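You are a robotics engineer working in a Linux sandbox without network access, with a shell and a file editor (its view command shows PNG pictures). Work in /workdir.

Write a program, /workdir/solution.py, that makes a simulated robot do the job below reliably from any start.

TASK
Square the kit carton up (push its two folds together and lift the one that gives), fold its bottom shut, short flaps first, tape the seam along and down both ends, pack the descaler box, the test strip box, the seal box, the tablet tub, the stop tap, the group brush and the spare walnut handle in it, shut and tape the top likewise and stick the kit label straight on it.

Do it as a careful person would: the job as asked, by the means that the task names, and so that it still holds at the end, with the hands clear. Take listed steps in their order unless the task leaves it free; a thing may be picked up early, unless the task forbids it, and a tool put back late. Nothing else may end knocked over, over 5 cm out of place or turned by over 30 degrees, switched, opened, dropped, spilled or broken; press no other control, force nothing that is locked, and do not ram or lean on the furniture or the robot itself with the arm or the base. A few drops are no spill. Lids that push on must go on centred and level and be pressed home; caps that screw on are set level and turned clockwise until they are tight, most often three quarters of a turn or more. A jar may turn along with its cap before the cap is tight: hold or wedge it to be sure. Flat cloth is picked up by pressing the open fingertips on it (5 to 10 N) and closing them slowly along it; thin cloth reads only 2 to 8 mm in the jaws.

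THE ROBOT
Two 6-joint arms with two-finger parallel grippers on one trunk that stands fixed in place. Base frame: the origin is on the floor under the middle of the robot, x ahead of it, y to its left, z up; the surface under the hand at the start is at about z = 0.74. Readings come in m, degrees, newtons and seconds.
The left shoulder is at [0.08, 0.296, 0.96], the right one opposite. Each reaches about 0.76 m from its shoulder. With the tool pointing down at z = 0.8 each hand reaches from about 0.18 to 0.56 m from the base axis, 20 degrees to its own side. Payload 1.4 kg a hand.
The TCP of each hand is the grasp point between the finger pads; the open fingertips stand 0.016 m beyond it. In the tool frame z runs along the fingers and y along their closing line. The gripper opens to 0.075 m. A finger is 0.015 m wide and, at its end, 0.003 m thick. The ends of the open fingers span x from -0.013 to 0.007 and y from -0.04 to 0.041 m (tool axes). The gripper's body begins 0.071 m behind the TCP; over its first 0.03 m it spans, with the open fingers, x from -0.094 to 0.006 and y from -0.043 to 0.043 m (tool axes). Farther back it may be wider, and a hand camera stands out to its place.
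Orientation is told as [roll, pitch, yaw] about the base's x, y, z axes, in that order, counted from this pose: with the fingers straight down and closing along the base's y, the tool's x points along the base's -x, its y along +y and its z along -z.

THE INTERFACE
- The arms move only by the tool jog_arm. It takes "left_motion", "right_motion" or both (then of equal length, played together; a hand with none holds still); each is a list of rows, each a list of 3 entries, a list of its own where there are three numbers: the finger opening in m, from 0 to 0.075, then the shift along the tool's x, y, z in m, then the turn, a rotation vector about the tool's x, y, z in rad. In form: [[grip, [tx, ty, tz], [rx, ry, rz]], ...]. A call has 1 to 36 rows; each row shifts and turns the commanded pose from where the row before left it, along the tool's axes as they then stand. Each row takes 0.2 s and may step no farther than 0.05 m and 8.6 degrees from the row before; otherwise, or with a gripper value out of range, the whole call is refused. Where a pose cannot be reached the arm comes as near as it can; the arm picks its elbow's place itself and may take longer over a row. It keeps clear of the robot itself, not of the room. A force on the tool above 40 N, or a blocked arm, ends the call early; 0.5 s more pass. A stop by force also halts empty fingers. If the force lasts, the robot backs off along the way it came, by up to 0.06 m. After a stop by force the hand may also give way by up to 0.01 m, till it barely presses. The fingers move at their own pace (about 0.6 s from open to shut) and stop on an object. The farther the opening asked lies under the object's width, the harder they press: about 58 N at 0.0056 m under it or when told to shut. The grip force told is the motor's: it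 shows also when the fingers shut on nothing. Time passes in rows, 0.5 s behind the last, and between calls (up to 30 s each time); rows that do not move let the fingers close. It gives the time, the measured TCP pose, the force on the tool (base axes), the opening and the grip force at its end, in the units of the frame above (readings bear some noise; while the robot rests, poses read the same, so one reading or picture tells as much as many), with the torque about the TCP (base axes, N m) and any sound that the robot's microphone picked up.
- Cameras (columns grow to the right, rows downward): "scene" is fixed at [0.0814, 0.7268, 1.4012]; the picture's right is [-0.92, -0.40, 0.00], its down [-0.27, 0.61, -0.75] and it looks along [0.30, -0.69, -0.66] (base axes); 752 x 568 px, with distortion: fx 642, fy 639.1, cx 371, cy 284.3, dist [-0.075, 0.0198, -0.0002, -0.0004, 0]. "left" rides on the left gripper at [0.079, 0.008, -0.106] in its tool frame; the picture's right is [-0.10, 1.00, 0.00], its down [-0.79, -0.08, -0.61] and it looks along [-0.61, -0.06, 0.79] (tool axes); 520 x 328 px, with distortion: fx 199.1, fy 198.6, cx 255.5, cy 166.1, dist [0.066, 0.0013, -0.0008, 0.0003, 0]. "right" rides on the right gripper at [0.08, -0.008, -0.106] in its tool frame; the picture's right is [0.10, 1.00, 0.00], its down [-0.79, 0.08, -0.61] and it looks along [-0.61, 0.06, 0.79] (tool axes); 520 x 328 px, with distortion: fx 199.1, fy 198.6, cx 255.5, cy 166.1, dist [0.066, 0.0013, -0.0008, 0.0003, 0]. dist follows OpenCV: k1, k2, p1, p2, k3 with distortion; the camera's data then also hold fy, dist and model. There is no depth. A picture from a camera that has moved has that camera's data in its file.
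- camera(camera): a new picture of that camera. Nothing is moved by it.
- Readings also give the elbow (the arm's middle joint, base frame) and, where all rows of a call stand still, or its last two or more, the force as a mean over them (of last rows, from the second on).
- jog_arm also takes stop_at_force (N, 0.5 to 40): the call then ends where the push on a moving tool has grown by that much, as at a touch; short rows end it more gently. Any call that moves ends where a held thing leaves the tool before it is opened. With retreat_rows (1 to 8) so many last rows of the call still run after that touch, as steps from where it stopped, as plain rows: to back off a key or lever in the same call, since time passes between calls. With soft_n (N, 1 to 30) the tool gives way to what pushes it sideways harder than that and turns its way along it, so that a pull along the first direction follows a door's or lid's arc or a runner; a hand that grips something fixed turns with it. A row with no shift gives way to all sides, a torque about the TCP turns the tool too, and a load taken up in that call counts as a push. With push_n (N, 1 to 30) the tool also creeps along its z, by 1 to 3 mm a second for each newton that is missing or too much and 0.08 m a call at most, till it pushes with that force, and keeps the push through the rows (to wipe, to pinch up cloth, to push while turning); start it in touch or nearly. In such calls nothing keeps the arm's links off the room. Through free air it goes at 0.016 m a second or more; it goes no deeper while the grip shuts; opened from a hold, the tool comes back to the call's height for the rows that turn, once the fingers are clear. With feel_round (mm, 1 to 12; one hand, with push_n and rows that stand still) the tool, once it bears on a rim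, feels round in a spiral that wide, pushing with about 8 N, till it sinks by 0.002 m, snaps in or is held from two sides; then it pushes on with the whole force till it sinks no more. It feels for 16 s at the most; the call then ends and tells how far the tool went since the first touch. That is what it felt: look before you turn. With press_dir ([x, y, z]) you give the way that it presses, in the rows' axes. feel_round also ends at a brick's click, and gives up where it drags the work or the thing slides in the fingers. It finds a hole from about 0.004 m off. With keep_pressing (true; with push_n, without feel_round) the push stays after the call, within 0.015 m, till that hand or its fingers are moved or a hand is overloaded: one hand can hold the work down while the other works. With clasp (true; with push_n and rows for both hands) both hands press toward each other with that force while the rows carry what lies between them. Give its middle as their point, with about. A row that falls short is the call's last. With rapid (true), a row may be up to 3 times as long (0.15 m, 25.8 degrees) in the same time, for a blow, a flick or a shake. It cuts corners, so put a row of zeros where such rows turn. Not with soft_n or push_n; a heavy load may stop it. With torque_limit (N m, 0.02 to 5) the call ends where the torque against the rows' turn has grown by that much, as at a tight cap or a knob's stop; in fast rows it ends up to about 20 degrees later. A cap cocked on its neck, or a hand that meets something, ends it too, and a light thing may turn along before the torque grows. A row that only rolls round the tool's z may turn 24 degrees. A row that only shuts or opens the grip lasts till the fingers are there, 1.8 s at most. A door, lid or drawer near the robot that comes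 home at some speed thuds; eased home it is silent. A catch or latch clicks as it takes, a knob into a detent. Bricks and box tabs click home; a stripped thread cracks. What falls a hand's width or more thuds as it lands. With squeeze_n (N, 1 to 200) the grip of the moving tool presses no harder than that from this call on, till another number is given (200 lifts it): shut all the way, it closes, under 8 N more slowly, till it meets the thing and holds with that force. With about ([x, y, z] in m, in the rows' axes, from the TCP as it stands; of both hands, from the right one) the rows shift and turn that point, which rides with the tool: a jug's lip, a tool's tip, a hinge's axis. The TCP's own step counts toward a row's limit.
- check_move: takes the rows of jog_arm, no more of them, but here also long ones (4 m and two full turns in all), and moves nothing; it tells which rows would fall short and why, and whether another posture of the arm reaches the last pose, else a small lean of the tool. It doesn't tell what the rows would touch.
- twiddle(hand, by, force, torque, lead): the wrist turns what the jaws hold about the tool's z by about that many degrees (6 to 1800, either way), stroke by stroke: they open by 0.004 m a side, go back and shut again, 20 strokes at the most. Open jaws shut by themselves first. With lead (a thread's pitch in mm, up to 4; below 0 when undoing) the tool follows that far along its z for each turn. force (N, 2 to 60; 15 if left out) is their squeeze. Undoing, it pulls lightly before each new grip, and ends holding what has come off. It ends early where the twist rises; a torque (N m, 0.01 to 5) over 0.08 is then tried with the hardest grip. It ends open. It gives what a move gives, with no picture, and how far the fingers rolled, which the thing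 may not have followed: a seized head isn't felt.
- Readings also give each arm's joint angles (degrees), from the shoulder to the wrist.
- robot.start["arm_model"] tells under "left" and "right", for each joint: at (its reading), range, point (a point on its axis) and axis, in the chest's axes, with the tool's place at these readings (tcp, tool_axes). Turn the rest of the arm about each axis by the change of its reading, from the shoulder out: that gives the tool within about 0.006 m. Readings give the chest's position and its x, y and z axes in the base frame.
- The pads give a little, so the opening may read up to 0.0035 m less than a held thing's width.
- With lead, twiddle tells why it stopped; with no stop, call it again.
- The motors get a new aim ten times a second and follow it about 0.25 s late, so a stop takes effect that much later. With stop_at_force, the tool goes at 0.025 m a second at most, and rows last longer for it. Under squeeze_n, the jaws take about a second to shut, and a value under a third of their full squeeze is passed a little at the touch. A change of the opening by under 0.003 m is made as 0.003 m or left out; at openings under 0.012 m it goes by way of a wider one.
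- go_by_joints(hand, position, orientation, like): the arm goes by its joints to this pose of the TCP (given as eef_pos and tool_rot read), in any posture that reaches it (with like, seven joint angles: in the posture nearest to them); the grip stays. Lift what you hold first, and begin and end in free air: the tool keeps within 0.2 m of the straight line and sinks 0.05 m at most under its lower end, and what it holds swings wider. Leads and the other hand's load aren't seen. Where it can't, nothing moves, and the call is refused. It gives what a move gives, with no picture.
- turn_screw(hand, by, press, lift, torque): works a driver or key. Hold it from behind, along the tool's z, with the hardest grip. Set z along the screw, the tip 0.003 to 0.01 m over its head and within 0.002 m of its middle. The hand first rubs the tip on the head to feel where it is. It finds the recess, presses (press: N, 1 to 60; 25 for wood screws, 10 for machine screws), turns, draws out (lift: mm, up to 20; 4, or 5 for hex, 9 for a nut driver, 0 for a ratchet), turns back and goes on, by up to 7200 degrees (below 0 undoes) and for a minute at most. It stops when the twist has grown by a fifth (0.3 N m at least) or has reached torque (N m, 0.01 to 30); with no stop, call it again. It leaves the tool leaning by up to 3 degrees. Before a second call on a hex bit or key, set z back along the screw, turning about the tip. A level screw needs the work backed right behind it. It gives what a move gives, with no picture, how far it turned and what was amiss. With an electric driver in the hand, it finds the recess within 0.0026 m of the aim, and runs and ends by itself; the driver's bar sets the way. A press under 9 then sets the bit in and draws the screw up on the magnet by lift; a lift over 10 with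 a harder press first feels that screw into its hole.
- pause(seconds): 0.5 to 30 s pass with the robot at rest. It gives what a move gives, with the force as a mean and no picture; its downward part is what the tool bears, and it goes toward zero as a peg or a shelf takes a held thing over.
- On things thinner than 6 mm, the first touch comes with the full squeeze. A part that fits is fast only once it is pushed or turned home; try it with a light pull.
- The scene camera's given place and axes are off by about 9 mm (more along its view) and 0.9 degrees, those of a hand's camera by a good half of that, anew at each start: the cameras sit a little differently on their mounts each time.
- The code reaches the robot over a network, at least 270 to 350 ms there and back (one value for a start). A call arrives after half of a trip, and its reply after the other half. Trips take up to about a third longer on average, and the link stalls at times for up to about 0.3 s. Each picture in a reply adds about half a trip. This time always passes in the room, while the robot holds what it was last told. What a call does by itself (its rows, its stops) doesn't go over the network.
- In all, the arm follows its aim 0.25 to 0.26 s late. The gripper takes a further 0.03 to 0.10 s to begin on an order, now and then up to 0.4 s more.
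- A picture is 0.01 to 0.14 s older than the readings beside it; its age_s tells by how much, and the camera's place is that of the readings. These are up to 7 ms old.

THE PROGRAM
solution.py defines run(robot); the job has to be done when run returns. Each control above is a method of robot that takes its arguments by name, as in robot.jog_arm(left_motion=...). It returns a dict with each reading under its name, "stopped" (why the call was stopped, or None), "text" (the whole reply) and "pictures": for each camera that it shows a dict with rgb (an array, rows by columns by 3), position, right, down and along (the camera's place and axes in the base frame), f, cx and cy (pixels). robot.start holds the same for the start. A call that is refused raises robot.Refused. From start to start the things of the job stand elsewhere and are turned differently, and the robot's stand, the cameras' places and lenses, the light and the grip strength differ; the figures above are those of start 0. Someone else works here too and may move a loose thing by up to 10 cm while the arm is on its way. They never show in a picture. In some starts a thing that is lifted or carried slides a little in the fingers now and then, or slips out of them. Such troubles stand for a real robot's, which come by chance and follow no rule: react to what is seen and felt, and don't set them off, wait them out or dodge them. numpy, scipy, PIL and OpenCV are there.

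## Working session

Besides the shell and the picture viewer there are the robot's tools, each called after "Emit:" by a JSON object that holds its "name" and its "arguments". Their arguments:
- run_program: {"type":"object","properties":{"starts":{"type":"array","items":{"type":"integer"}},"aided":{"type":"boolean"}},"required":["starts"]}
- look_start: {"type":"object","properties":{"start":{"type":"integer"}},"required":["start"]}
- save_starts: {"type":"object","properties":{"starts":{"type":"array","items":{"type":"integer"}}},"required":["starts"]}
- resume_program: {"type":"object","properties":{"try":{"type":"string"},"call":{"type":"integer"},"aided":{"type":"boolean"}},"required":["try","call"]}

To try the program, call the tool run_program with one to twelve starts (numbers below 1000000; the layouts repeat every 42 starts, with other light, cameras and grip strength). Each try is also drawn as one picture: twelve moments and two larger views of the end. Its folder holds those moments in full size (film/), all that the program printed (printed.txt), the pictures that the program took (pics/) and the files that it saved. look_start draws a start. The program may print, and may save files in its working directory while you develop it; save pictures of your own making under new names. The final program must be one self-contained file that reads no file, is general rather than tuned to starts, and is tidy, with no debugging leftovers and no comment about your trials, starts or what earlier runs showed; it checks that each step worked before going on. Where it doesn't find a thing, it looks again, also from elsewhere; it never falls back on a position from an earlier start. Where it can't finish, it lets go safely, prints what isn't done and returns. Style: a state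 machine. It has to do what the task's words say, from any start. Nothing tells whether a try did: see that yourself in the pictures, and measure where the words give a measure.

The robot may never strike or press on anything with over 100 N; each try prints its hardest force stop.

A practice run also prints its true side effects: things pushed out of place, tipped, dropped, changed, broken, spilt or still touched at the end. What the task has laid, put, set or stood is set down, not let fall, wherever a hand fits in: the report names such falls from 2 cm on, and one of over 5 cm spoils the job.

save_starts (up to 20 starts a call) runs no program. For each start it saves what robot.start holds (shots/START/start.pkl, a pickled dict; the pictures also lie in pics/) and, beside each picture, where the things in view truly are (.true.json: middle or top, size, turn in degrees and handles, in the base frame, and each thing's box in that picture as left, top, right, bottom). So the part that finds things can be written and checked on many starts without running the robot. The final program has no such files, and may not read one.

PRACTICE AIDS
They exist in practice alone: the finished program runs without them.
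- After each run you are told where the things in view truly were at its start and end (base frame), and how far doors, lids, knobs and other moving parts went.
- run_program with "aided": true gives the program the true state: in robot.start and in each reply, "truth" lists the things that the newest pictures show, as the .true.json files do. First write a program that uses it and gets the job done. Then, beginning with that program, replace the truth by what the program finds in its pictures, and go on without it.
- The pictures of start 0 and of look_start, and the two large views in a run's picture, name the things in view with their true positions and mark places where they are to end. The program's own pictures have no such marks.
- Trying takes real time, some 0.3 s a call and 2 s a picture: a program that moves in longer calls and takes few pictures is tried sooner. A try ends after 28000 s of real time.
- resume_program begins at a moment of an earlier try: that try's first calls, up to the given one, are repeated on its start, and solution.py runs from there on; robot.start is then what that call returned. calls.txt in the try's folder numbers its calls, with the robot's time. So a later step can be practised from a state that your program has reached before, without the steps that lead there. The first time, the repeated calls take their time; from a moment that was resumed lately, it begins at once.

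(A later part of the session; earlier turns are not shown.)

```bash
cd /workdir && ls runs/096_start34 && wc -l src/* && cat src/job*
```

```text
calls.txt
film
film.png
pics
printed.txt
solution.py
    12 src/ORDER
   167 src/camera.py
   289 src/carry.py
   252 src/core.py
   202 src/dev.py
     6 src/devtail.py
   379 src/fold.py
   349 src/job.py
   109 src/label.py
   237 src/motion.py
    96 src/pack.py
   121 src/plan.py
   170 src/survey.py
   197 src/tape.py
   393 src/things.py
  2979 total
# ---------------------------------------------------------------- the job, state by state

class Job(Labeller):
    """Each state does a step, checks it and names the next state."""

    MOST_VISITS = {"pack": 30, "recover": 10, "place_flat": 12, "turn_over": 9, "take_gun": 12,
                   "check_flaps": 12, "face_carton": 14}
    AFTER_TROUBLE = {"loosen": "place_flat", "square": "place_flat", "stand_up": "place_flat",
                     "tape_seam": "check_flaps", "lay_gun": "check_flaps", "stick_label": "take_label"}

    def __init__(self, robot):
        super().__init__(robot)
        self.to_do = ["square the carton", "fold and tape the bottom", "pack the items", "fold and tape the top",
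                      "stick the label straight on", "put the tape gun back"]
        self.visits = Counter()
        self.bench = self.keep_out = self.interrupted = None

    def work(self, state):
        """Runs the states to their end; returns False if one of them has been tried too often."""
        self.visits.clear()
        while state is not None:
            name = state.__name__
            self.visits[name] += 1
            if self.visits[name] > self.MOST_VISITS.get(name, 6):
                return False
            state = self.step(state)
        return True

    def step(self, state):
        try:
            return state()
        except Exception as trouble:
            print(f"Trouble in {state.__name__}: {trouble}")
            if state != self.recover:
                self.interrupted = state.__name__
            return self.recover

    def done(self, part):
        if part in self.to_do:
            self.to_do.remove(part)
            self.visits.clear()

    # ------------------------------------------------ getting ready

    def survey(self):
        pictures = self.calibrate()
        carton, fit = flat_carton(pictures, self.on_the_table)
        if fit.agreement < 0.8:
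            raise Trouble("the carton was not found")
        self.seek(self.leaflet, self.label, self.gun, *self.items, pictures=pictures)
        self.carton = carton
        self.plan_bench()
        return self.clear

    def leeway(self, flat):
        """The room between the flat carton and what stands on the table."""
        return gap_between(flat.block(), (replace(self.label, size=(0.12, 0.118, FEEDER_HEIGHT), offset=0.026 * Y), self.leaflet))

    def plan_bench(self):
        """Chooses where to square the carton, and marks the parts of the table that the work needs."""
        def paths(flat):
            return {self.left: [pin_pose(flat, 0.03, 0.02), pin_pose(flat, 0.016, 0), stop_pose(flat, 0.018)],
                    self.right: [fork_pose(flat, 2, 0.007)[0].opened(OPEN) + 0.02 * flat.along]
                    + [fork_pose(flat, skew, 0.03)[0] for skew in (60, 125)]}
        places = [Carton(on_table(place), place[2]) for place in
                  product(np.arange(0.39, 0.48, 0.01), np.arange(-0.04, 0.21, 0.02), range(-81, -106, -3))]
        costs = {flat: (abs(flat.at[1]) + abs(flat.at[0] - 0.44)) / 15 + abs(flat.yaw + 92) / 3000
                 + max(0.0, 0.01 - self.ease(self.clasps(replace(flat, skew=90.0)), ["carton", self.gun, *self.items]))
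                 for flat in places if self.on_the_table(pin_pose(flat, 0.02, 0).tip) and self.leeway(flat) > 0.012}
        self.bench, _ = self.easiest(costs, paths, costs.get, without=["carton", self.gun, *self.items])
        self.keep_out = [grown(flat.block(), 0.02) for flat in (self.carton, self.detour(), self.bench)]
        self.keep_out += [block(self.bench.at - 0.015 * X, 0, (0.14, 0.84, 0.1)), block(vec(0.39, 0), 0, (0.19, 0.82, 0.1)),
                          block(vec(0.41, 0), 0, (0.36, 0.4, 0.1))]

    def detour(self):
        """A place short of the bench by way of which the flat carton gets past the label's feeder."""
        def squeeze(via):
            gaps = [self.leeway(flat) for flat in self.carton.way_to(via, self.bench)]
            return np.maximum(0.015 - vec(*gaps), 0).sum() + norm(via.at - self.bench.at) / 50
        return min((replace(self.bench, at=self.bench.at - back * X) for back in np.arange(0, 0.13, 0.03)), key=squeeze)

    def clear(self):
        gun = self.gun
        if gun.home is None or gap_to(gun, gun.at, self.keep_out) < -0.02:
            self.stow_gun()
            return self.clear
        self.put_aside(self.keep_out)
        return self.place_flat

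    def gun_places(self, xs, ys, yaws):
        """Places out of the way for the tape gun, the handiest first."""
        best = self.right.arm.base + 0.42 * heading(-45)
        return sorted(self.free_places(self.gun, xs, ys, yaws, self.keep_out),
                      key=lambda place: norm((place[0] - best)[:2]) + abs(wrap(place[1] - 40)) / 300)

    def gun_rests(self):
        """Places where the tape gun lies ready to be taken up for use."""
        places = self.gun_places(np.arange(0.24, 0.47, 0.02), np.arange(-0.68, -0.45, 0.02), range(20, 71, 10))
        return [place for place in places if self.grasp_ease(self.right, self.gun, gun_grasp(self.gun), *place) > 0.02]

    def plain_gun_grasps(self):
        """Grasps with the camera behind the gun or else over it. Those that lean over its roll hold the handle higher up."""
        gun = self.gun
        ways = [(180, lean, 0.015 + 0.008 * (lean > 0)) for lean in (-15, -5, -25, 8, 13, 18)]
        ways += [(0, lean, -0.015) for lean in (6, 18, 28, -10, -25)]
        grasps = [grasp_of(gun, spin, lean, tilt, slide=slide) for tilt in (0, -14, 14) for spin, lean, slide in ways]
        grasps = [replace(grasp, pose=grasp.pose + 0.011 * (grasp.pose.R[0, 2] < 0) * Z, gap=0.06) for grasp in grasps]
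        return [grasp for grasp in grasps if self.grasp_ease(self.right, gun, grasp, gun.at, gun.yaw) > 0.005]

    def stow_gun(self):
        """Takes the tape gun to a rest, or else part of the way there."""
        gun, xs, ys = self.gun, np.arange(0.24, 0.6, 0.03), np.arange(-0.68, -0.3, 0.03)
        halfway = self.gun_places(xs, ys, [gun.yaw + wrap(40 - gun.yaw) / 2])
        if not self.carry(self.right, gun, self.gun_rests() + halfway, self.plain_gun_grasps):
            self.drag_in(self.right, gun)

    # ------------------------------------------------ squaring the carton

    def place_flat(self):
        self.see_carton()
        carton, bench = self.carton, self.bench
        if carton.standing:
            return self.fold_short_flaps
        if carton.skew > 15:
            return self.stand_up if carton.skew > 75 else self.square
        if carton.near(bench, 0.017, 5):
            return self.loosen
        self.slide(self.detour(), bench)
        return self.place_flat

    def loosen(self):
        if not self.break_open():
            return self.place_flat
        self.carton = replace(self.carton, skew=10.0)
        self.see_carton()
        return self.square

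    def square(self):
        self.or_else = [replace(self.carton, skew=skew) for skew in (8.0, 50.0, 92.0)]
        self.push_square()
        self.carton = self.or_else.pop()
        return self.place_flat

    def stand_up(self):
        self.done("square the carton")
        self.roll()
        return self.place_flat

    # ------------------------------------------------ shutting the end that is up

    def fold_short_flaps(self):
        def paths(carton):
            return self.each(lambda hand: [short_pinch(hand, carton, 0.04), short_ready(hand, carton, 0.05)]
                             + [short_push(hand, carton, fold) for fold in (0, 30, 90, 135)]
                             + [astride(hand, carton, depth, 0.06) for depth in (-0.08, 0.0)]
                             + [long_pinch(carton, -1, 0, -0.03) if hand is self.left else parked(hand)])
        if self.carton.folds[1] == 0:
            spot, _ = self.easiest(self.spots(range(-75, -49, 5)), paths, without=["carton"],
                                   cost=lambda spot: max(spot.at[0] - 0.4, 0) / 5 - (spot.yaw + 50) / 1000)
            squared = self.steer(spot)
            self.see_carton()
            if not squared and self.visits["fold_short_flaps"] < 3:
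                return self.fold_short_flaps
            held_up = self.fold_short()
            if self.carton.shut and len(held_up) == 1:
                self.see_carton()
                self.shift_tub(*held_up)
                self.fold_short()
        return self.crease_short_flaps

    def crease_short_flaps(self):
        self.carton = replace(self.carton, skew=90.0)
        self.see_carton()
        return self.bend_long_flaps if self.crease_short() else self.fold_short_flaps

    def bend_long_flaps(self):
        """Bends the far long flap, then the near one. One that springs right back has met a short flap."""
        def pinches(carton):
            return {self.left: [long_pinch(carton, side, fold, depth)
                                for side in (1, -1) for fold, depth in ((0, -0.03), (50, 0.03), (27, -0.035))]}
        self.see_carton()
        if self.carton.folds[2] < 15:
            spot, _ = self.easiest(self.spots(range(-58, -29, 4)), pinches, without=["carton"],
                                   cost=lambda spot: norm(spot.at - self.carton.at) / 10)
            self.bend_long(-1, 48, spot)
            self.see_carton()
        if self.carton.folds[2] < 6:
            return self.crease_short_flaps
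        self.bend_long(1, 52, unpressed(self.taping_spot()))
        return self.press_long_flaps

    def press_long_flaps(self):
        self.see_carton()
        return self.check_flaps if self.press_long() else self.press_long_flaps

    def check_flaps(self):
        """Tape holds the long flaps down, or else the carton has to stand well for taping."""
        self.see_carton()
        if min(self.carton.folds) > 70 and self.visits["tape_seam"]:
            self.carton = replace(self.carton, folds=(90.0,) * 4)
            return self.face_carton
        placed = self.carton.near(self.taping_spot(), 0.035, 9)
        return self.take_gun if placed or self.visits["bend_long_flaps"] > 2 else self.bend_long_flaps

    def take_gun(self):
        gun, rests = self.gun, self.gun_rests()
        if self.grasp_ease(self.right, gun, gun_grasp(gun), gun.at, gun.yaw) < 0.008:
            self.stow_gun()
            return self.take_gun
        if not self.take_up(self.right, gun, gun_grasp(gun)):
            return self.take_gun
        self.right.taken_from = rests[0] if rests else self.right.taken_from
        return self.tape_seam

    def tape_seam(self):
        """Each new try presses the tape on harder."""
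        self.draw_tape(min(6 + self.visits["tape_seam"], 9))
        return self.lay_gun

    def lay_gun(self):
        self.park(self.left)
        self.set_down(self.right, *self.right.taken_from)
        return self.check_flaps

    def slid_to_best(self, yaw, place, paths):
        """Slides the carton to the spot near this place that suits the poses best, unless it stands about as well."""
        spot, ease = self.easiest(self.spots([yaw]), paths, lambda spot: norm(spot.at - place) / 6, without=["carton"])
        if self.carton.near(spot, 0.035, 12) and self.ease(paths(self.carton), ["carton"]) > min(0.012, ease - 0.008):
            return False
        self.slide(spot)
        self.see_carton()
        return True

    def face_carton(self):
        """Turns the taped carton to face the robot, ready to be turned over or labelled."""
        yaw, paths = (-95, self.labelling) if self.carton.shut else (-90, self.clasps)
        return self.face_carton if self.slid_to_best(yaw, on_table((0.42, 0)), paths) else self.check_tape

    def check_tape(self):
        if self.tape_holds():
            self.done("fold and tape the top" if self.carton.shut else "fold and tape the bottom")
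        elif self.visits["tape_seam"] < 3:
            for _ in range(2):
                self.slide(self.taping_spot())
                self.see_carton()
            return self.take_gun
        return self.take_label if self.carton.shut else self.turn_over

    # ------------------------------------------------ packing

    def turn_over(self):
        """Rolls the carton twice, so that it stands on its taped bottom."""
        carton = self.carton
        if carton.standing and carton.shut:
            return self.pack
        if not self.slid_to_best(-90, on_table((0.42 if carton.standing else 0.38, 0)), self.clasps):
            self.roll()
            self.see_carton()
        return self.turn_over

    def pack(self):
        thing = next((thing for name in SLOTS for thing in self.standing_about() if thing.name == name), None)
        if thing is None:
            self.done("pack the items")
            self.see_carton()
            return self.fold_short_flaps
        self.put_in(thing)
        return self.pack

    # ------------------------------------------------ the label

    def take_label(self):
        if self.right.holds:
            return self.stick_label
        self.park(self.left)
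        self.look_for(self.right, self.label)
        return self.stick_label if self.peel_label() else self.take_label

    def stick_label(self):
        self.lay_label()
        return self.rub_label

    def rub_label(self):
        found = self.label_on_top(self.see_carton())
        if found is None:
            return self.take_label
        self.wipe_label(found[0])
        found = self.label_on_top(self.see_carton())
        if found is not None and abs(found[1]) < 6:
            self.done("stick the label straight on")
        return self.return_gun

    # ------------------------------------------------ ending and mending

    def return_gun(self):
        gun = self.gun
        if gun.home is not None and (norm(gun.at - gun.home[0]) > 0.025 or abs(wrap(gun.yaw - gun.home[1])) > 15):
            at, yaw = gun.home
            places = [(at + vec(x, y, 0), yaw) for x, y in ((0, 0), (0, -0.015), (0.015, 0), (-0.015, 0), (0, 0.015))]
            if not self.carry(self.right, gun, places, self.plain_gun_grasps):
                self.stow_gun()
            self.look_for(self.right, gun)
            return self.return_gun
        self.done("put the tape gun back")
        return self.withdraw

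    def withdraw(self):
        self.park(self.left, self.right)
        return None

    def free_hands(self):
        """Backs the hands off from what they touch, sets down what they carry and finds what they have lost."""
        self.pause(2)
        for hand in self.hands.values():
            hand.relax()
            if hand.holds and hand.holds[0] is not self.label and not hand.holds[1].filled(hand.gap):
                self.note_loss(hand)
            if not hand.holds:
                self.set_grip(hand, min(hand.gap + 0.02, OPEN))
            if self.room(hand, hand.q)[0] < 0.02:
                self.move(hand, hand.aim.ahead(-0.03) + 0.03 * Z, step=0.01)
        for hand in self.hands.values():
            if hand.holds and hand.holds[0] is not self.label:
                self.make_way(hand)
                self.set_down(hand, *hand.taken_from)
        while self.astray:
            self.find_lost(*self.astray[0])
            del self.astray[0]

    def recover(self):
        """After a step has gone wrong, sees how things stand and takes the work up again."""
        self.free_hands()
        if self.carton is not None:
            self.see_carton()
        return getattr(self, self.AFTER_TROUBLE.get(self.interrupted, self.interrupted))

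    def give_up(self):
        self.free_hands()
        if self.right.holds:
            self.put_label_back()
        return self.return_gun


def run(robot):
    job = Job(robot)
    if not job.work(job.survey):
        job.work(job.give_up)
    if job.to_do:
        print("Not done: " + ", ".join(job.to_do))
```

View /workdir/runs/096_start34/film.png

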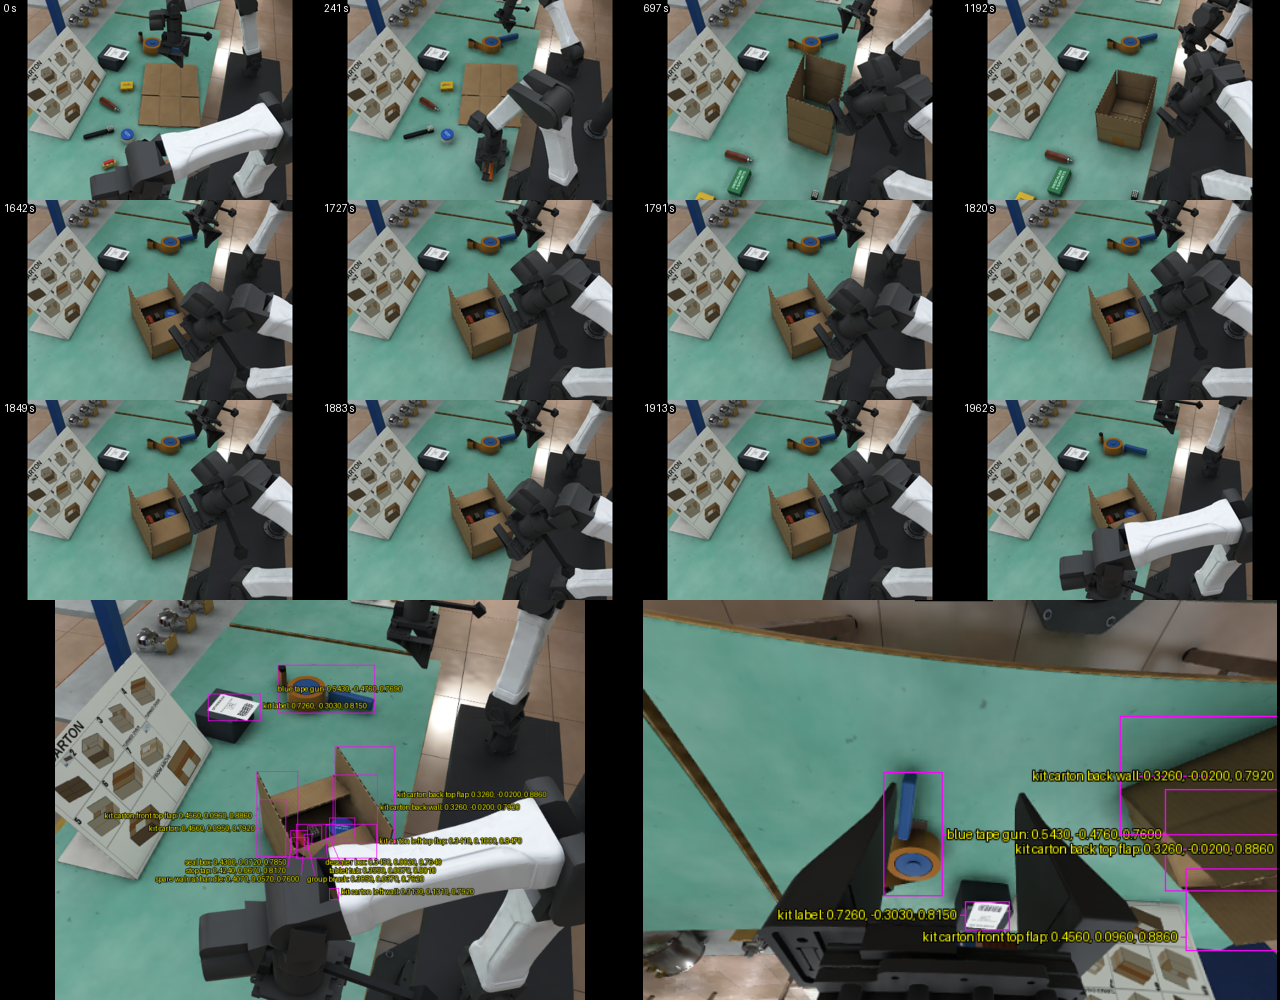

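```bash
cd /workdir && cat src/ORDER | tr '\n' ' ' && cat src/things.py
```

```text
core.py plan.py motion.py camera.py things.py survey.py carry.py fold.py tape.py pack.py label.py job.py # ---------------------------------------------------------------- finding things in pictures

# Tones of the materials as log red/green, log blue/green and log green, less those of the table.
TONES = {"table": [(0, 0, 0), (-0.02, -0.01, -0.6), (0.1, 0.03, 0.1)],
         "green": [(-0.3, -0.26, -0.3), (-0.5, -0.36, -0.9), (-0.15, -0.17, -0.2)],
         "blue": [(-0.1, 0.62, -0.5), (-0.12, 0.48, -0.9)],
         "yellow": [(0.5, -0.95, 0), (0.5, -0.85, -0.7)],
         "orange": [(0.95, -0.53, -0.4), (0.97, -0.55, -1.1)],
         "cardboard": [(0.56, -0.22, -0.3), (0.54, -0.25, -1.1)],
         "brass": [(0.48, -0.52, -0.5), (0.25, -0.55, -0.7)],
         "tape": [(0.73, -0.5, -0.45)],
         "red": [(1.3, 0.02, -0.8)],
         "walnut": [(0.88, -0.16, -1.0)],
         "black": [(0.3, 0.1, -1.2), (0.25, 0.05, -2.0)],
         "white": [(0.35, 0.12, 0.35), (0.34, 0.05, 0.05)],
         "grey": [(0.33, 0.05, -0.45)]}
MATERIALS = list(TONES) + ["hidden"]
TONE_WEIGHTS = np.float32([1, 1, 0.3])


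def tones(picture):
    logs = np.log(cv2.GaussianBlur(picture.rgb.astype(np.float32), (0, 0), 0.7) + 8)
    return np.dstack([logs[..., 0] - logs[..., 1], logs[..., 2] - logs[..., 1], logs[..., 1]])


def grid(xs, ys, height=0.0):
    return np.stack(np.broadcast_arrays(xs[:, None], ys[None], TABLE + height), -1)


def table_tone(pictures):
    """The table's tone in the pictures of one camera."""
    points = grid(np.arange(0.3, 0.62, 0.01), np.arange(-0.5, 0.5, 0.01))
    seen = np.vstack([picture.sample(tones(picture), points)[picture.sample(1 - picture.hidden, points) > 0]
                      for picture in pictures])
    green = seen[(seen[:, 0] - 0.5 * seen[:, 1] < -0.05) & (seen[:, 1] < 0.1) & (seen[:, 2] > 3.8)]
    return np.median(green, 0) if len(green) > 50 else vec(-0.34, -0.15, 5.05)


def classify(picture, table):
    """Gives each pixel the number of its material."""
    picture.hidden |= picture.facing([grown(part, 0.006) for part in STAND[:2]])
    own = (tones(picture) - np.float32(table)) * TONE_WEIGHTS
    known = np.float32(sum(TONES.values(), [])) * TONE_WEIGHTS
    numbers = np.repeat(np.arange(len(TONES)), [len(some) for some in TONES.values()])
    picture.labels = np.uint8(numbers[(own @ known.T - (known ** 2).sum(1) / 2).argmax(-1)])
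    picture.labels[picture.hidden > 0] = MATERIALS.index("hidden")


def showing(picture, *materials):
    return np.isin(picture.labels, [MATERIALS.index(name) for name in materials])


def evidence(picture, materials, others=-0.3):
    """How much each pixel speaks for a thing of these materials. Print on it and its blurred rim count as its own,
    and so does what shows through the carton's opening."""
    own = cv2.morphologyEx(np.uint8(showing(picture, *materials)), cv2.MORPH_CLOSE, np.ones((5, 5), np.uint8))
    if "cardboard" in materials:
        _, patches, sizes, _ = cv2.connectedComponentsWithStats(1 - (own | picture.hidden))
        own |= (patches > 0) & (sizes[patches, cv2.CC_STAT_AREA] < 0.02 * own.size) & ~showing(picture, "table", "white", "grey")
    rim = (cv2.dilate(own, np.ones((3, 3), np.uint8)) > 0) & (others > -0.5)
    worth = np.select([picture.hidden > 0, own > 0, showing(picture, "table"), rim], [0, 1, -1, 1], others)
    return cv2.GaussianBlur(np.float32(worth * picture.trust), (0, 0), 1.0)


def slab(x0, x1, half, z0, z1):
    return np.array([[x, y, z] for x in (x0, x1) for y in (-half, half) for z in (z0, z1)])


def disc(x, y, radius, z0, z1):
    return np.array([vec(x, y, z) + radius * heading(a) for a in range(0, 360, 20) for z in (z0, z1)])


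class Window:
    """The part of a picture round some convex parts, enlarged, with what each pixel is worth."""

    def __init__(self, picture, parts, worth):
        self.picture = picture
        pixels, depths = picture.project(np.vstack(parts))
        margin = 0.03 * picture.focus[0] / max(depths.min(), 0.05)
        self.corner = np.maximum(pixels.min(0) - margin, 0)
        extent = np.maximum(np.minimum(pixels.max(0) + margin, picture.rgb.shape[1::-1]) - self.corner, 1)
        self.zoom = np.clip(300 / extent.max(), 1, 4)
        cut = lambda image: cv2.warpAffine(image, self.zoom * np.c_[np.eye(2), -self.corner], (extent * self.zoom).astype(int))
        self.shown = cut(np.float32((picture.hidden == 0) * picture.trust)) * (depths.min() > 0.03)
        self.seen = float(np.vdot(self.cover(parts), self.shown))
        whole = cv2.contourArea(cv2.convexHull(np.float32(pixels))) * self.zoom ** 2
        self.share = min(1.0, self.seen / max(min(whole, sum(map(cv2.contourArea, self.outlines(parts))) / 256), 1))
        self.worth = cut(worth(picture)) if self.seen > 100 else None

    def outlines(self, parts):
        pixels = ((self.picture.project(part)[0] - self.corner) * self.zoom * 16 for part in parts)
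        return [cv2.convexHull(np.clip(some, -1e5, 1e5).astype(np.int32)) for some in pixels]

    def cover(self, parts):
        mask = np.zeros(self.shown.shape, np.float32)
        for outline in self.outlines(parts):
            cv2.fillConvexPoly(mask, outline, 1, cv2.LINE_8, 4)
        return mask


@dataclass
class Fit:
    """Fitted values, how many pixels speak for them, their share of the outline, and how many whole views there are."""
    values: np.ndarray
    support: float = 0.0
    agreement: float = 0.0
    views: float = 0.0


def fit_outline(parts_of, values, steps, pictures, materials, others=-0.3):
    """Changes the values, in ever smaller steps, till the outline of parts_of(values) lies on the materials."""
    values, steps = vec(*values), vec(*steps)
    windows = [Window(picture, parts_of(values), lambda picture: evidence(picture, materials, others)) for picture in pictures]
    windows = sorted((window for window in windows if window.worth is not None),
                     key=lambda window: -window.seen * window.share / window.zoom ** 2)[:6]
    if not windows:
        return Fit(values)

    def score(values):
        parts = parts_of(values)
        return sum(float(np.vdot(window.cover(parts), window.worth)) / window.zoom ** 2 for window in windows)

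    best = score(values)
    for size in (1, 0.5, 0.25, 0.12):
        for _ in range(8):
            before = best
            for step in np.diag(steps * size)[steps > 0]:
                for sign in (1, -1):
                    other = score(values + sign * step)
                    if other > best:
                        best, values = other, values + sign * step
                        break
            if best == before:
                break
    seen = [float(np.vdot(window.cover(parts_of(values)), window.shown)) for window in windows]
    area = sum(max(now, window.seen) / window.zoom ** 2 for now, window in zip(seen, windows))
    return Fit(values, best, best / area, sum(window.share for window in windows))


@dataclass(eq=False)
class Thing:
    """A rigid thing, known by the outline of its convex parts in their materials. Its axes stand on the table.
    It is gripped across its y, at `hold` (x and the fingertips' height), where it is `width` wide;
    the line of the jaws may slope by up to `tilt`. `tumbled` is how to know it once it may lie any way up."""
    name: str
    materials: list
    parts: list
    size: tuple
    others: float = -0.3
    least: float = 0.33
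    yaws: range = range(0, 360, 15)
    offset: np.ndarray = 0.0
    leaning: float = 0.0
    hold: tuple = (0.0, 0.005)
    width: float = 0.0
    tilt: float = 0.0
    squeeze: float = 10.0
    weight: float = 0.4
    balls: np.ndarray = None
    tumbled: tuple = None
    at: np.ndarray = None
    yaw: float = 0.0
    home: tuple = None
    misses: int = 0
    readied: bool = False

    def placed(self, values):
        return [on_table(values) + part @ turn(Z, values[2]).T for part in self.parts]

    def block(self):
        middle, axes, half = block(self.at + turn(Z, self.yaw) @ (self.offset + np.zeros(3)), self.yaw, self.size)
        return middle, axes @ turn(X, -self.leaning), half

    def guesses(self, pictures, near, within, allowed):
        """The likeliest places and turns: where the parts' tops show their materials, with something else round them."""
        cell = 0.004 if self.size[0] < 0.2 else 0.008
        half = int(np.abs(np.vstack(self.parts)[:, :2]).max() * 1.42 / cell) + 5
        xs, ys = (np.arange(-within - half * cell, within + half * cell, cell) + middle for middle in near[:2])
        images = [evidence(picture, self.materials, -1.0) for picture in pictures]
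        maps = []
        for part in self.parts:
            points = grid(xs, ys, np.median(part[:, 2]) if self.size[2] < 0.1 else 0.0)
            views = np.array([picture.sample(image, points) * (unit(picture.place - points)[..., 2] > 0.5)
                              for picture, image in zip(pictures, images)])
            maps.append(np.float32(views.sum(0) / (np.abs(views).sum(0) + 0.3)))
        found, barred = [], ~allowed(grid(xs[half:-half], ys[half:-half]))
        for yaw in self.yaws:
            feet = np.zeros((len(self.parts), 2 * half + 1, 2 * half + 1), np.uint8)
            for foot, part in zip(feet, self.parts):
                outline = ((part @ turn(Z, yaw).T)[:, 1::-1] / cell + half) * 16
                cv2.fillConvexPoly(foot, cv2.convexHull(outline.astype(np.int32)), 1, cv2.LINE_8, 4)
            ring = cv2.dilate(feet.max(0), np.ones((9, 9), np.uint8)) - cv2.dilate(feet.max(0), np.ones((3, 3), np.uint8))
            match = sum(cv2.matchTemplate(seen, np.float32(foot / feet.sum() - ring / ring.sum() / len(maps)), cv2.TM_CCORR)
                        for seen, foot in zip(maps, feet))
            match[barred] = -9
            i, j = np.unravel_index(match.argmax(), match.shape)
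            found.append((match[i, j], xs[i + half], ys[j + half], yaw))
        found.sort(reverse=True)
        return [found[0][1:]] + [guess[1:] for guess in found if abs(wrap(guess[3] - found[0][3])) > 60][:1]

    def fit(self, pictures, guess):
        steps = (0.004, 0.004, min(6.0, 0.5 / self.size[0]) * (len(self.yaws) > 1))
        return fit_outline(self.placed, guess, steps, pictures, self.materials, self.others)

    def find(self, pictures, near, within, allowed):
        """Looks for the thing round a place; tells whether it was seen."""
        fits = [self.fit(pictures, guess) for guess in self.guesses(pictures, near, within, allowed)]
        fit = max(fits, key=lambda fit: fit.agreement * min(fit.views, 1))
        if fit.agreement * min(fit.views / 0.6, 1) < self.least or fit.views < 0.4 or not allowed(on_table(fit.values)):
            return False
        self.at, self.yaw = on_table(fit.values), wrap(fit.values[2])
        return True

    def confirm(self, pictures):
        """Whether close pictures show the thing about where it is known to be; if so, the place is made exact."""
        fit = self.fit(pictures, vec(*self.at[:2], self.yaw))
        at, yaw = on_table(fit.values), fit.values[2]
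        if fit.agreement < 0.45 or fit.views < 0.2 or norm(at - self.at) > 0.012 or abs(yaw - self.yaw) > 12:
            return False
        self.at, self.yaw = at, yaw
        return True


def box_thing(name, material, length, width, height):
    return Thing(name, [material], [slab(-length / 2, length / 2, width / 2, 0, height)], (length, width, height),
                 others=-0.1, yaws=range(0, 180, 15), hold=(0.0, height - 0.018), width=width,
                 tilt=bearing((width, height - 0.006)), squeeze=8.0)


TUB_HEIGHT = 0.039


def kit_items():
    return [box_thing("descaler box", "green", 0.095, 0.048, 0.034),
            box_thing("test strip box", "orange", 0.075, 0.034, 0.022),
            box_thing("seal box", "yellow", 0.06, 0.05, 0.026),
            Thing("tablet tub", ["blue"], [disc(0, 0, 0.026, 0.03, TUB_HEIGHT)], (0.052, 0.052, TUB_HEIGHT),
                  others=-0.6, yaws=range(1), hold=(0.0, 0.018), width=0.052,
                  tumbled=(["blue", "white"], [disc(0, 0, 0.025, 0, TUB_HEIGHT)], 0.0)),
            Thing("stop tap", ["brass", "red"], [slab(-0.026, 0.026, 0.0105, 0, 0.021), slab(-0.019, 0.019, 0.005, 0.03, 0.036)],
                  (0.052, 0.024, 0.036), others=0.0, yaws=range(0, 180, 15), width=0.022, tilt=18.0, squeeze=20.0, weight=1.0),
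            Thing("group brush", ["black"], [slab(-0.0635, 0.04, 0.006, 0.001, 0.012), slab(0.04, 0.0635, 0.009, 0, 0.026)],
                  (0.127, 0.022, 0.03), others=0.6, hold=(0.01, 0.003), width=0.013, tilt=28.0, squeeze=20.0),
            Thing("spare walnut handle", ["walnut"],
                  [slab(-0.0575, 0.01, 0.013, 0.002, 0.026), slab(0.01, 0.042, 0.009, 0.005, 0.023),
                   slab(0.042, 0.0575, 0.004, 0.01, 0.018)],
                  (0.115, 0.032, 0.028), others=0.6, hold=(-0.008, 0.005), width=0.03, tilt=43.0, squeeze=20.0)]


def tools():
    facing = range(-135, -44, 9)
    leaflet = np.vstack([slab(-0.21, 0.21, 0.096, 0, 0), slab(-0.21, 0.21, 0, 0.265, 0.265) + 0.07 * Y])
    gun_balls = np.array([[x, 0, 0.029, 0.018] for x in (-0.05, -0.02, 0.01, 0.04)]
                         + [[x, y, 0.029, 0.032] for x, y in ((0.075, 0.005), (0.19, -0.018), (0.228, -0.024))]
                         + [[0.135 + 0.03 * cos(a), 0.027 + 0.03 * sin(a), 0.029, 0.032] for a in range(0, 360, 60)])
    return [Thing("tape gun", ["blue"], [slab(-0.06, 0.06, 0.011, 0.014, 0.044), disc(0.135, 0.027, 0.037, 0.05, 0.055)],
                  (0.307, 0.125, 0.058), others=-0.6, offset=vec(0.094, 0.018, 0),
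                  hold=(0.04, 0.008), width=0.022, squeeze=200.0, weight=4.0, balls=gun_balls),
            Thing("label", ["white"], [slab(-0.038, 0.038, 0.057, 0.075, 0.075)], (0.12, 0.148, 0.075),
                  others=-0.8, least=0.55, yaws=facing, offset=0.012 * Y),
            Thing("leaflet", ["white", "grey"], [leaflet], (0.42, 0.17, 0.36), others=0.0, yaws=facing, leaning=25.0)]


def table_edges(pictures):
    """The table's near right and far left corner."""
    xs, ys = np.arange(0.05, 0.9, 0.005), np.arange(-0.5, 0.9, 0.005)
    seen = sum(picture.sample(np.float32(showing(picture, "table")), grid(xs, ys)) for picture in pictures) > 1.5
    near, left = xs[np.argmax(seen.sum(1) > 30)], ys[::-1][np.argmax(seen.sum(0)[::-1] > 25)]
    return vec(near, left - 1.29), vec(near + 0.68, left)


# ---------------------------------------------------------------- the carton

LENGTH, WIDTH, FLAP, BOARD = 0.24, 0.17, 0.086, 0.004
LONG_HINGE, SHORT_HINGE = 0.051, 0.047      # from the walls' middle
CARTON = ["cardboard", "tape"]


@dataclass(frozen=True, eq=False)
class Carton:
    """The carton's pose and shape. Its long walls run along `yaw`, to the right, and meet the short ones at
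    `skew` degrees. Lying, `at` is under the lowest wall's middle; standing, under the tube's middle.
    `folds` tells how far the near, right, far and left flap are folded at the end that is up, or lying, that
    faces the robot. `shut` tells whether the other end is closed."""
    at: np.ndarray
    yaw: float
    skew: float = 2.0
    standing: bool = False
    folds: tuple = (0.0, 0.0, 0.0, 0.0)
    shut: bool = False
    labelled: bool = False

    @property
    def along(self):
        return heading(self.yaw)

    @property
    def across(self):
        return heading(self.yaw + 90)

    @property
    def middle(self):
        if self.standing:
            return self.at + (LONG_HINGE + (BOARD / 2 if self.shut else FLAP)) * Z
        return self.at + BOARD * Z + WIDTH / 2 * (cos(self.skew) * self.along + sin(self.skew) * Z)

    @property
    def top(self):
        return self.middle + (LONG_HINGE + BOARD / 2) * Z

    @property
    def values(self):
        return vec(*self.at[:2], self.yaw, self.skew, *self.folds[::2])

    def changed(self, values):
        return replace(self, at=on_table(values), yaw=values[2], skew=float(np.clip(values[3], 1, 135)),
                       folds=(min(values[4], 90.0), self.folds[1], min(values[5], 90.0), self.folds[3]))

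    def moved(self, x, y, yaw):
        return replace(self, at=on_table((x, y)), yaw=yaw)

    def near(self, other, distance, degrees):
        return norm(self.at - other.at) < distance and abs(self.yaw - other.yaw) < degrees

    def towards(self, other, share):
        return self.changed(self.values + share * (other.values - self.values))

    def way_to(self, *goals):
        """This carton on its way to these places in turn, in small steps."""
        way = [self]
        for goal in goals:
            count = int(max(norm(goal.at - way[-1].at) / 0.012, abs(goal.yaw - way[-1].yaw) / 4)) + 1
            way += [way[-1].towards(goal, share) for share in np.arange(1, count + 1) / count]
        return way

    def panels(self):
        """Walls and flaps, each as its middle, its axes and half its extent."""
        u, middle = self.along, self.middle
        axis, normal = (Z, self.across) if self.standing else (-self.across, Z)
        e = cos(self.skew) * u + sin(self.skew) * normal
        panels = []
        for way, length, offset, hinge, fold in zip((u, e, -u, -e), (LENGTH, WIDTH) * 2,
                                                    (-WIDTH * e, LENGTH * u, WIDTH * e, -LENGTH * u),
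                                                    (LONG_HINGE, SHORT_HINGE) * 2, self.folds):
            inward = np.cross(axis, way)
            wall = middle + offset / 2 - BOARD / 2 * inward
            panels.append((wall, np.column_stack([way, axis, inward]), vec(length / 2, hinge, BOARD / 2)))
            for end, angle in ((axis, fold), (-axis, 90.0 * self.shut)):
                flap = cos(angle) * end + sin(angle) * inward
                panels.append((wall + hinge * end + FLAP / 2 * flap, np.column_stack([way, flap, np.cross(way, flap)]),
                               vec(length / 2 - 0.002, FLAP / 2, BOARD / 2)))
        return panels

    def parts(self):
        return [middle + CORNERS * half @ axes.T for middle, axes, half in self.panels()]

    def block(self):
        local = (np.vstack(self.parts()) - self.at) @ turn(Z, self.yaw)
        low, high = local.min(0), local.max(0)
        return block(self.at + turn(Z, self.yaw) @ (low + high) / 2, self.yaw, (*(high - low)[:2], high[2]))

    def fitted(self, pictures):
        """The carton like this one that suits the pictures best, and its fit."""
        tube, springing = self.folds[1] == 0 and not self.shut, self.folds[1] == 90 and self.folds[0] < 90
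        steps = (0.008, 0.008, 3.0, 6.0 * tube, 10.0 * springing, 10.0 * springing)
        carton, materials = self, CARTON + ["white"] * self.labelled
        for _ in range(4):
            fit = fit_outline(lambda values: self.changed(values).parts(), carton.values, steps, pictures, materials, others=-0.6)
            before, carton = carton, self.changed(fit.values)
            if norm(carton.at - before.at) < 0.005:
                break
        return carton, fit

    def sought(self, pictures):
        """This carton at the place and turn, not far from its own, where the pictures show most of it."""
        images = [evidence(picture, CARTON, -0.6) for picture in pictures]
        middles = grid(*(np.arange(-0.24, 0.25, 0.02) + middle for middle in self.at[:2])).reshape(-1, 3)
        points = np.vstack([middle + 0.8 * CORNERS[::2] * half @ axes.T for middle, axes, half in self.panels()]) - self.at
        turns = range(-40, 41, 8)
        worth = np.array([sum(picture.sample(image, middles[:, None] + points @ turn(Z, by).T).sum(1)
                              for picture, image in zip(pictures, images)) for by in turns])
        i, j = np.unravel_index(worth.argmax(), worth.shape)
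        return self.moved(*middles[j, :2], self.yaw + turns[i])


def flat_carton(pictures, allowed):
    """Searches the table for the flat carton."""
    sheet = Thing("carton", ["cardboard"], [slab(-0.12, 0.29, 0.135, 0, 0.01)], (0.41, 0.27, 0.01), yaws=range(-135, -44, 6))
    x, y, yaw = sheet.guesses(pictures, vec(0.4, 0), 0.25, allowed)[0]
    return Carton(on_table((x, y)), yaw).fitted(pictures)
```

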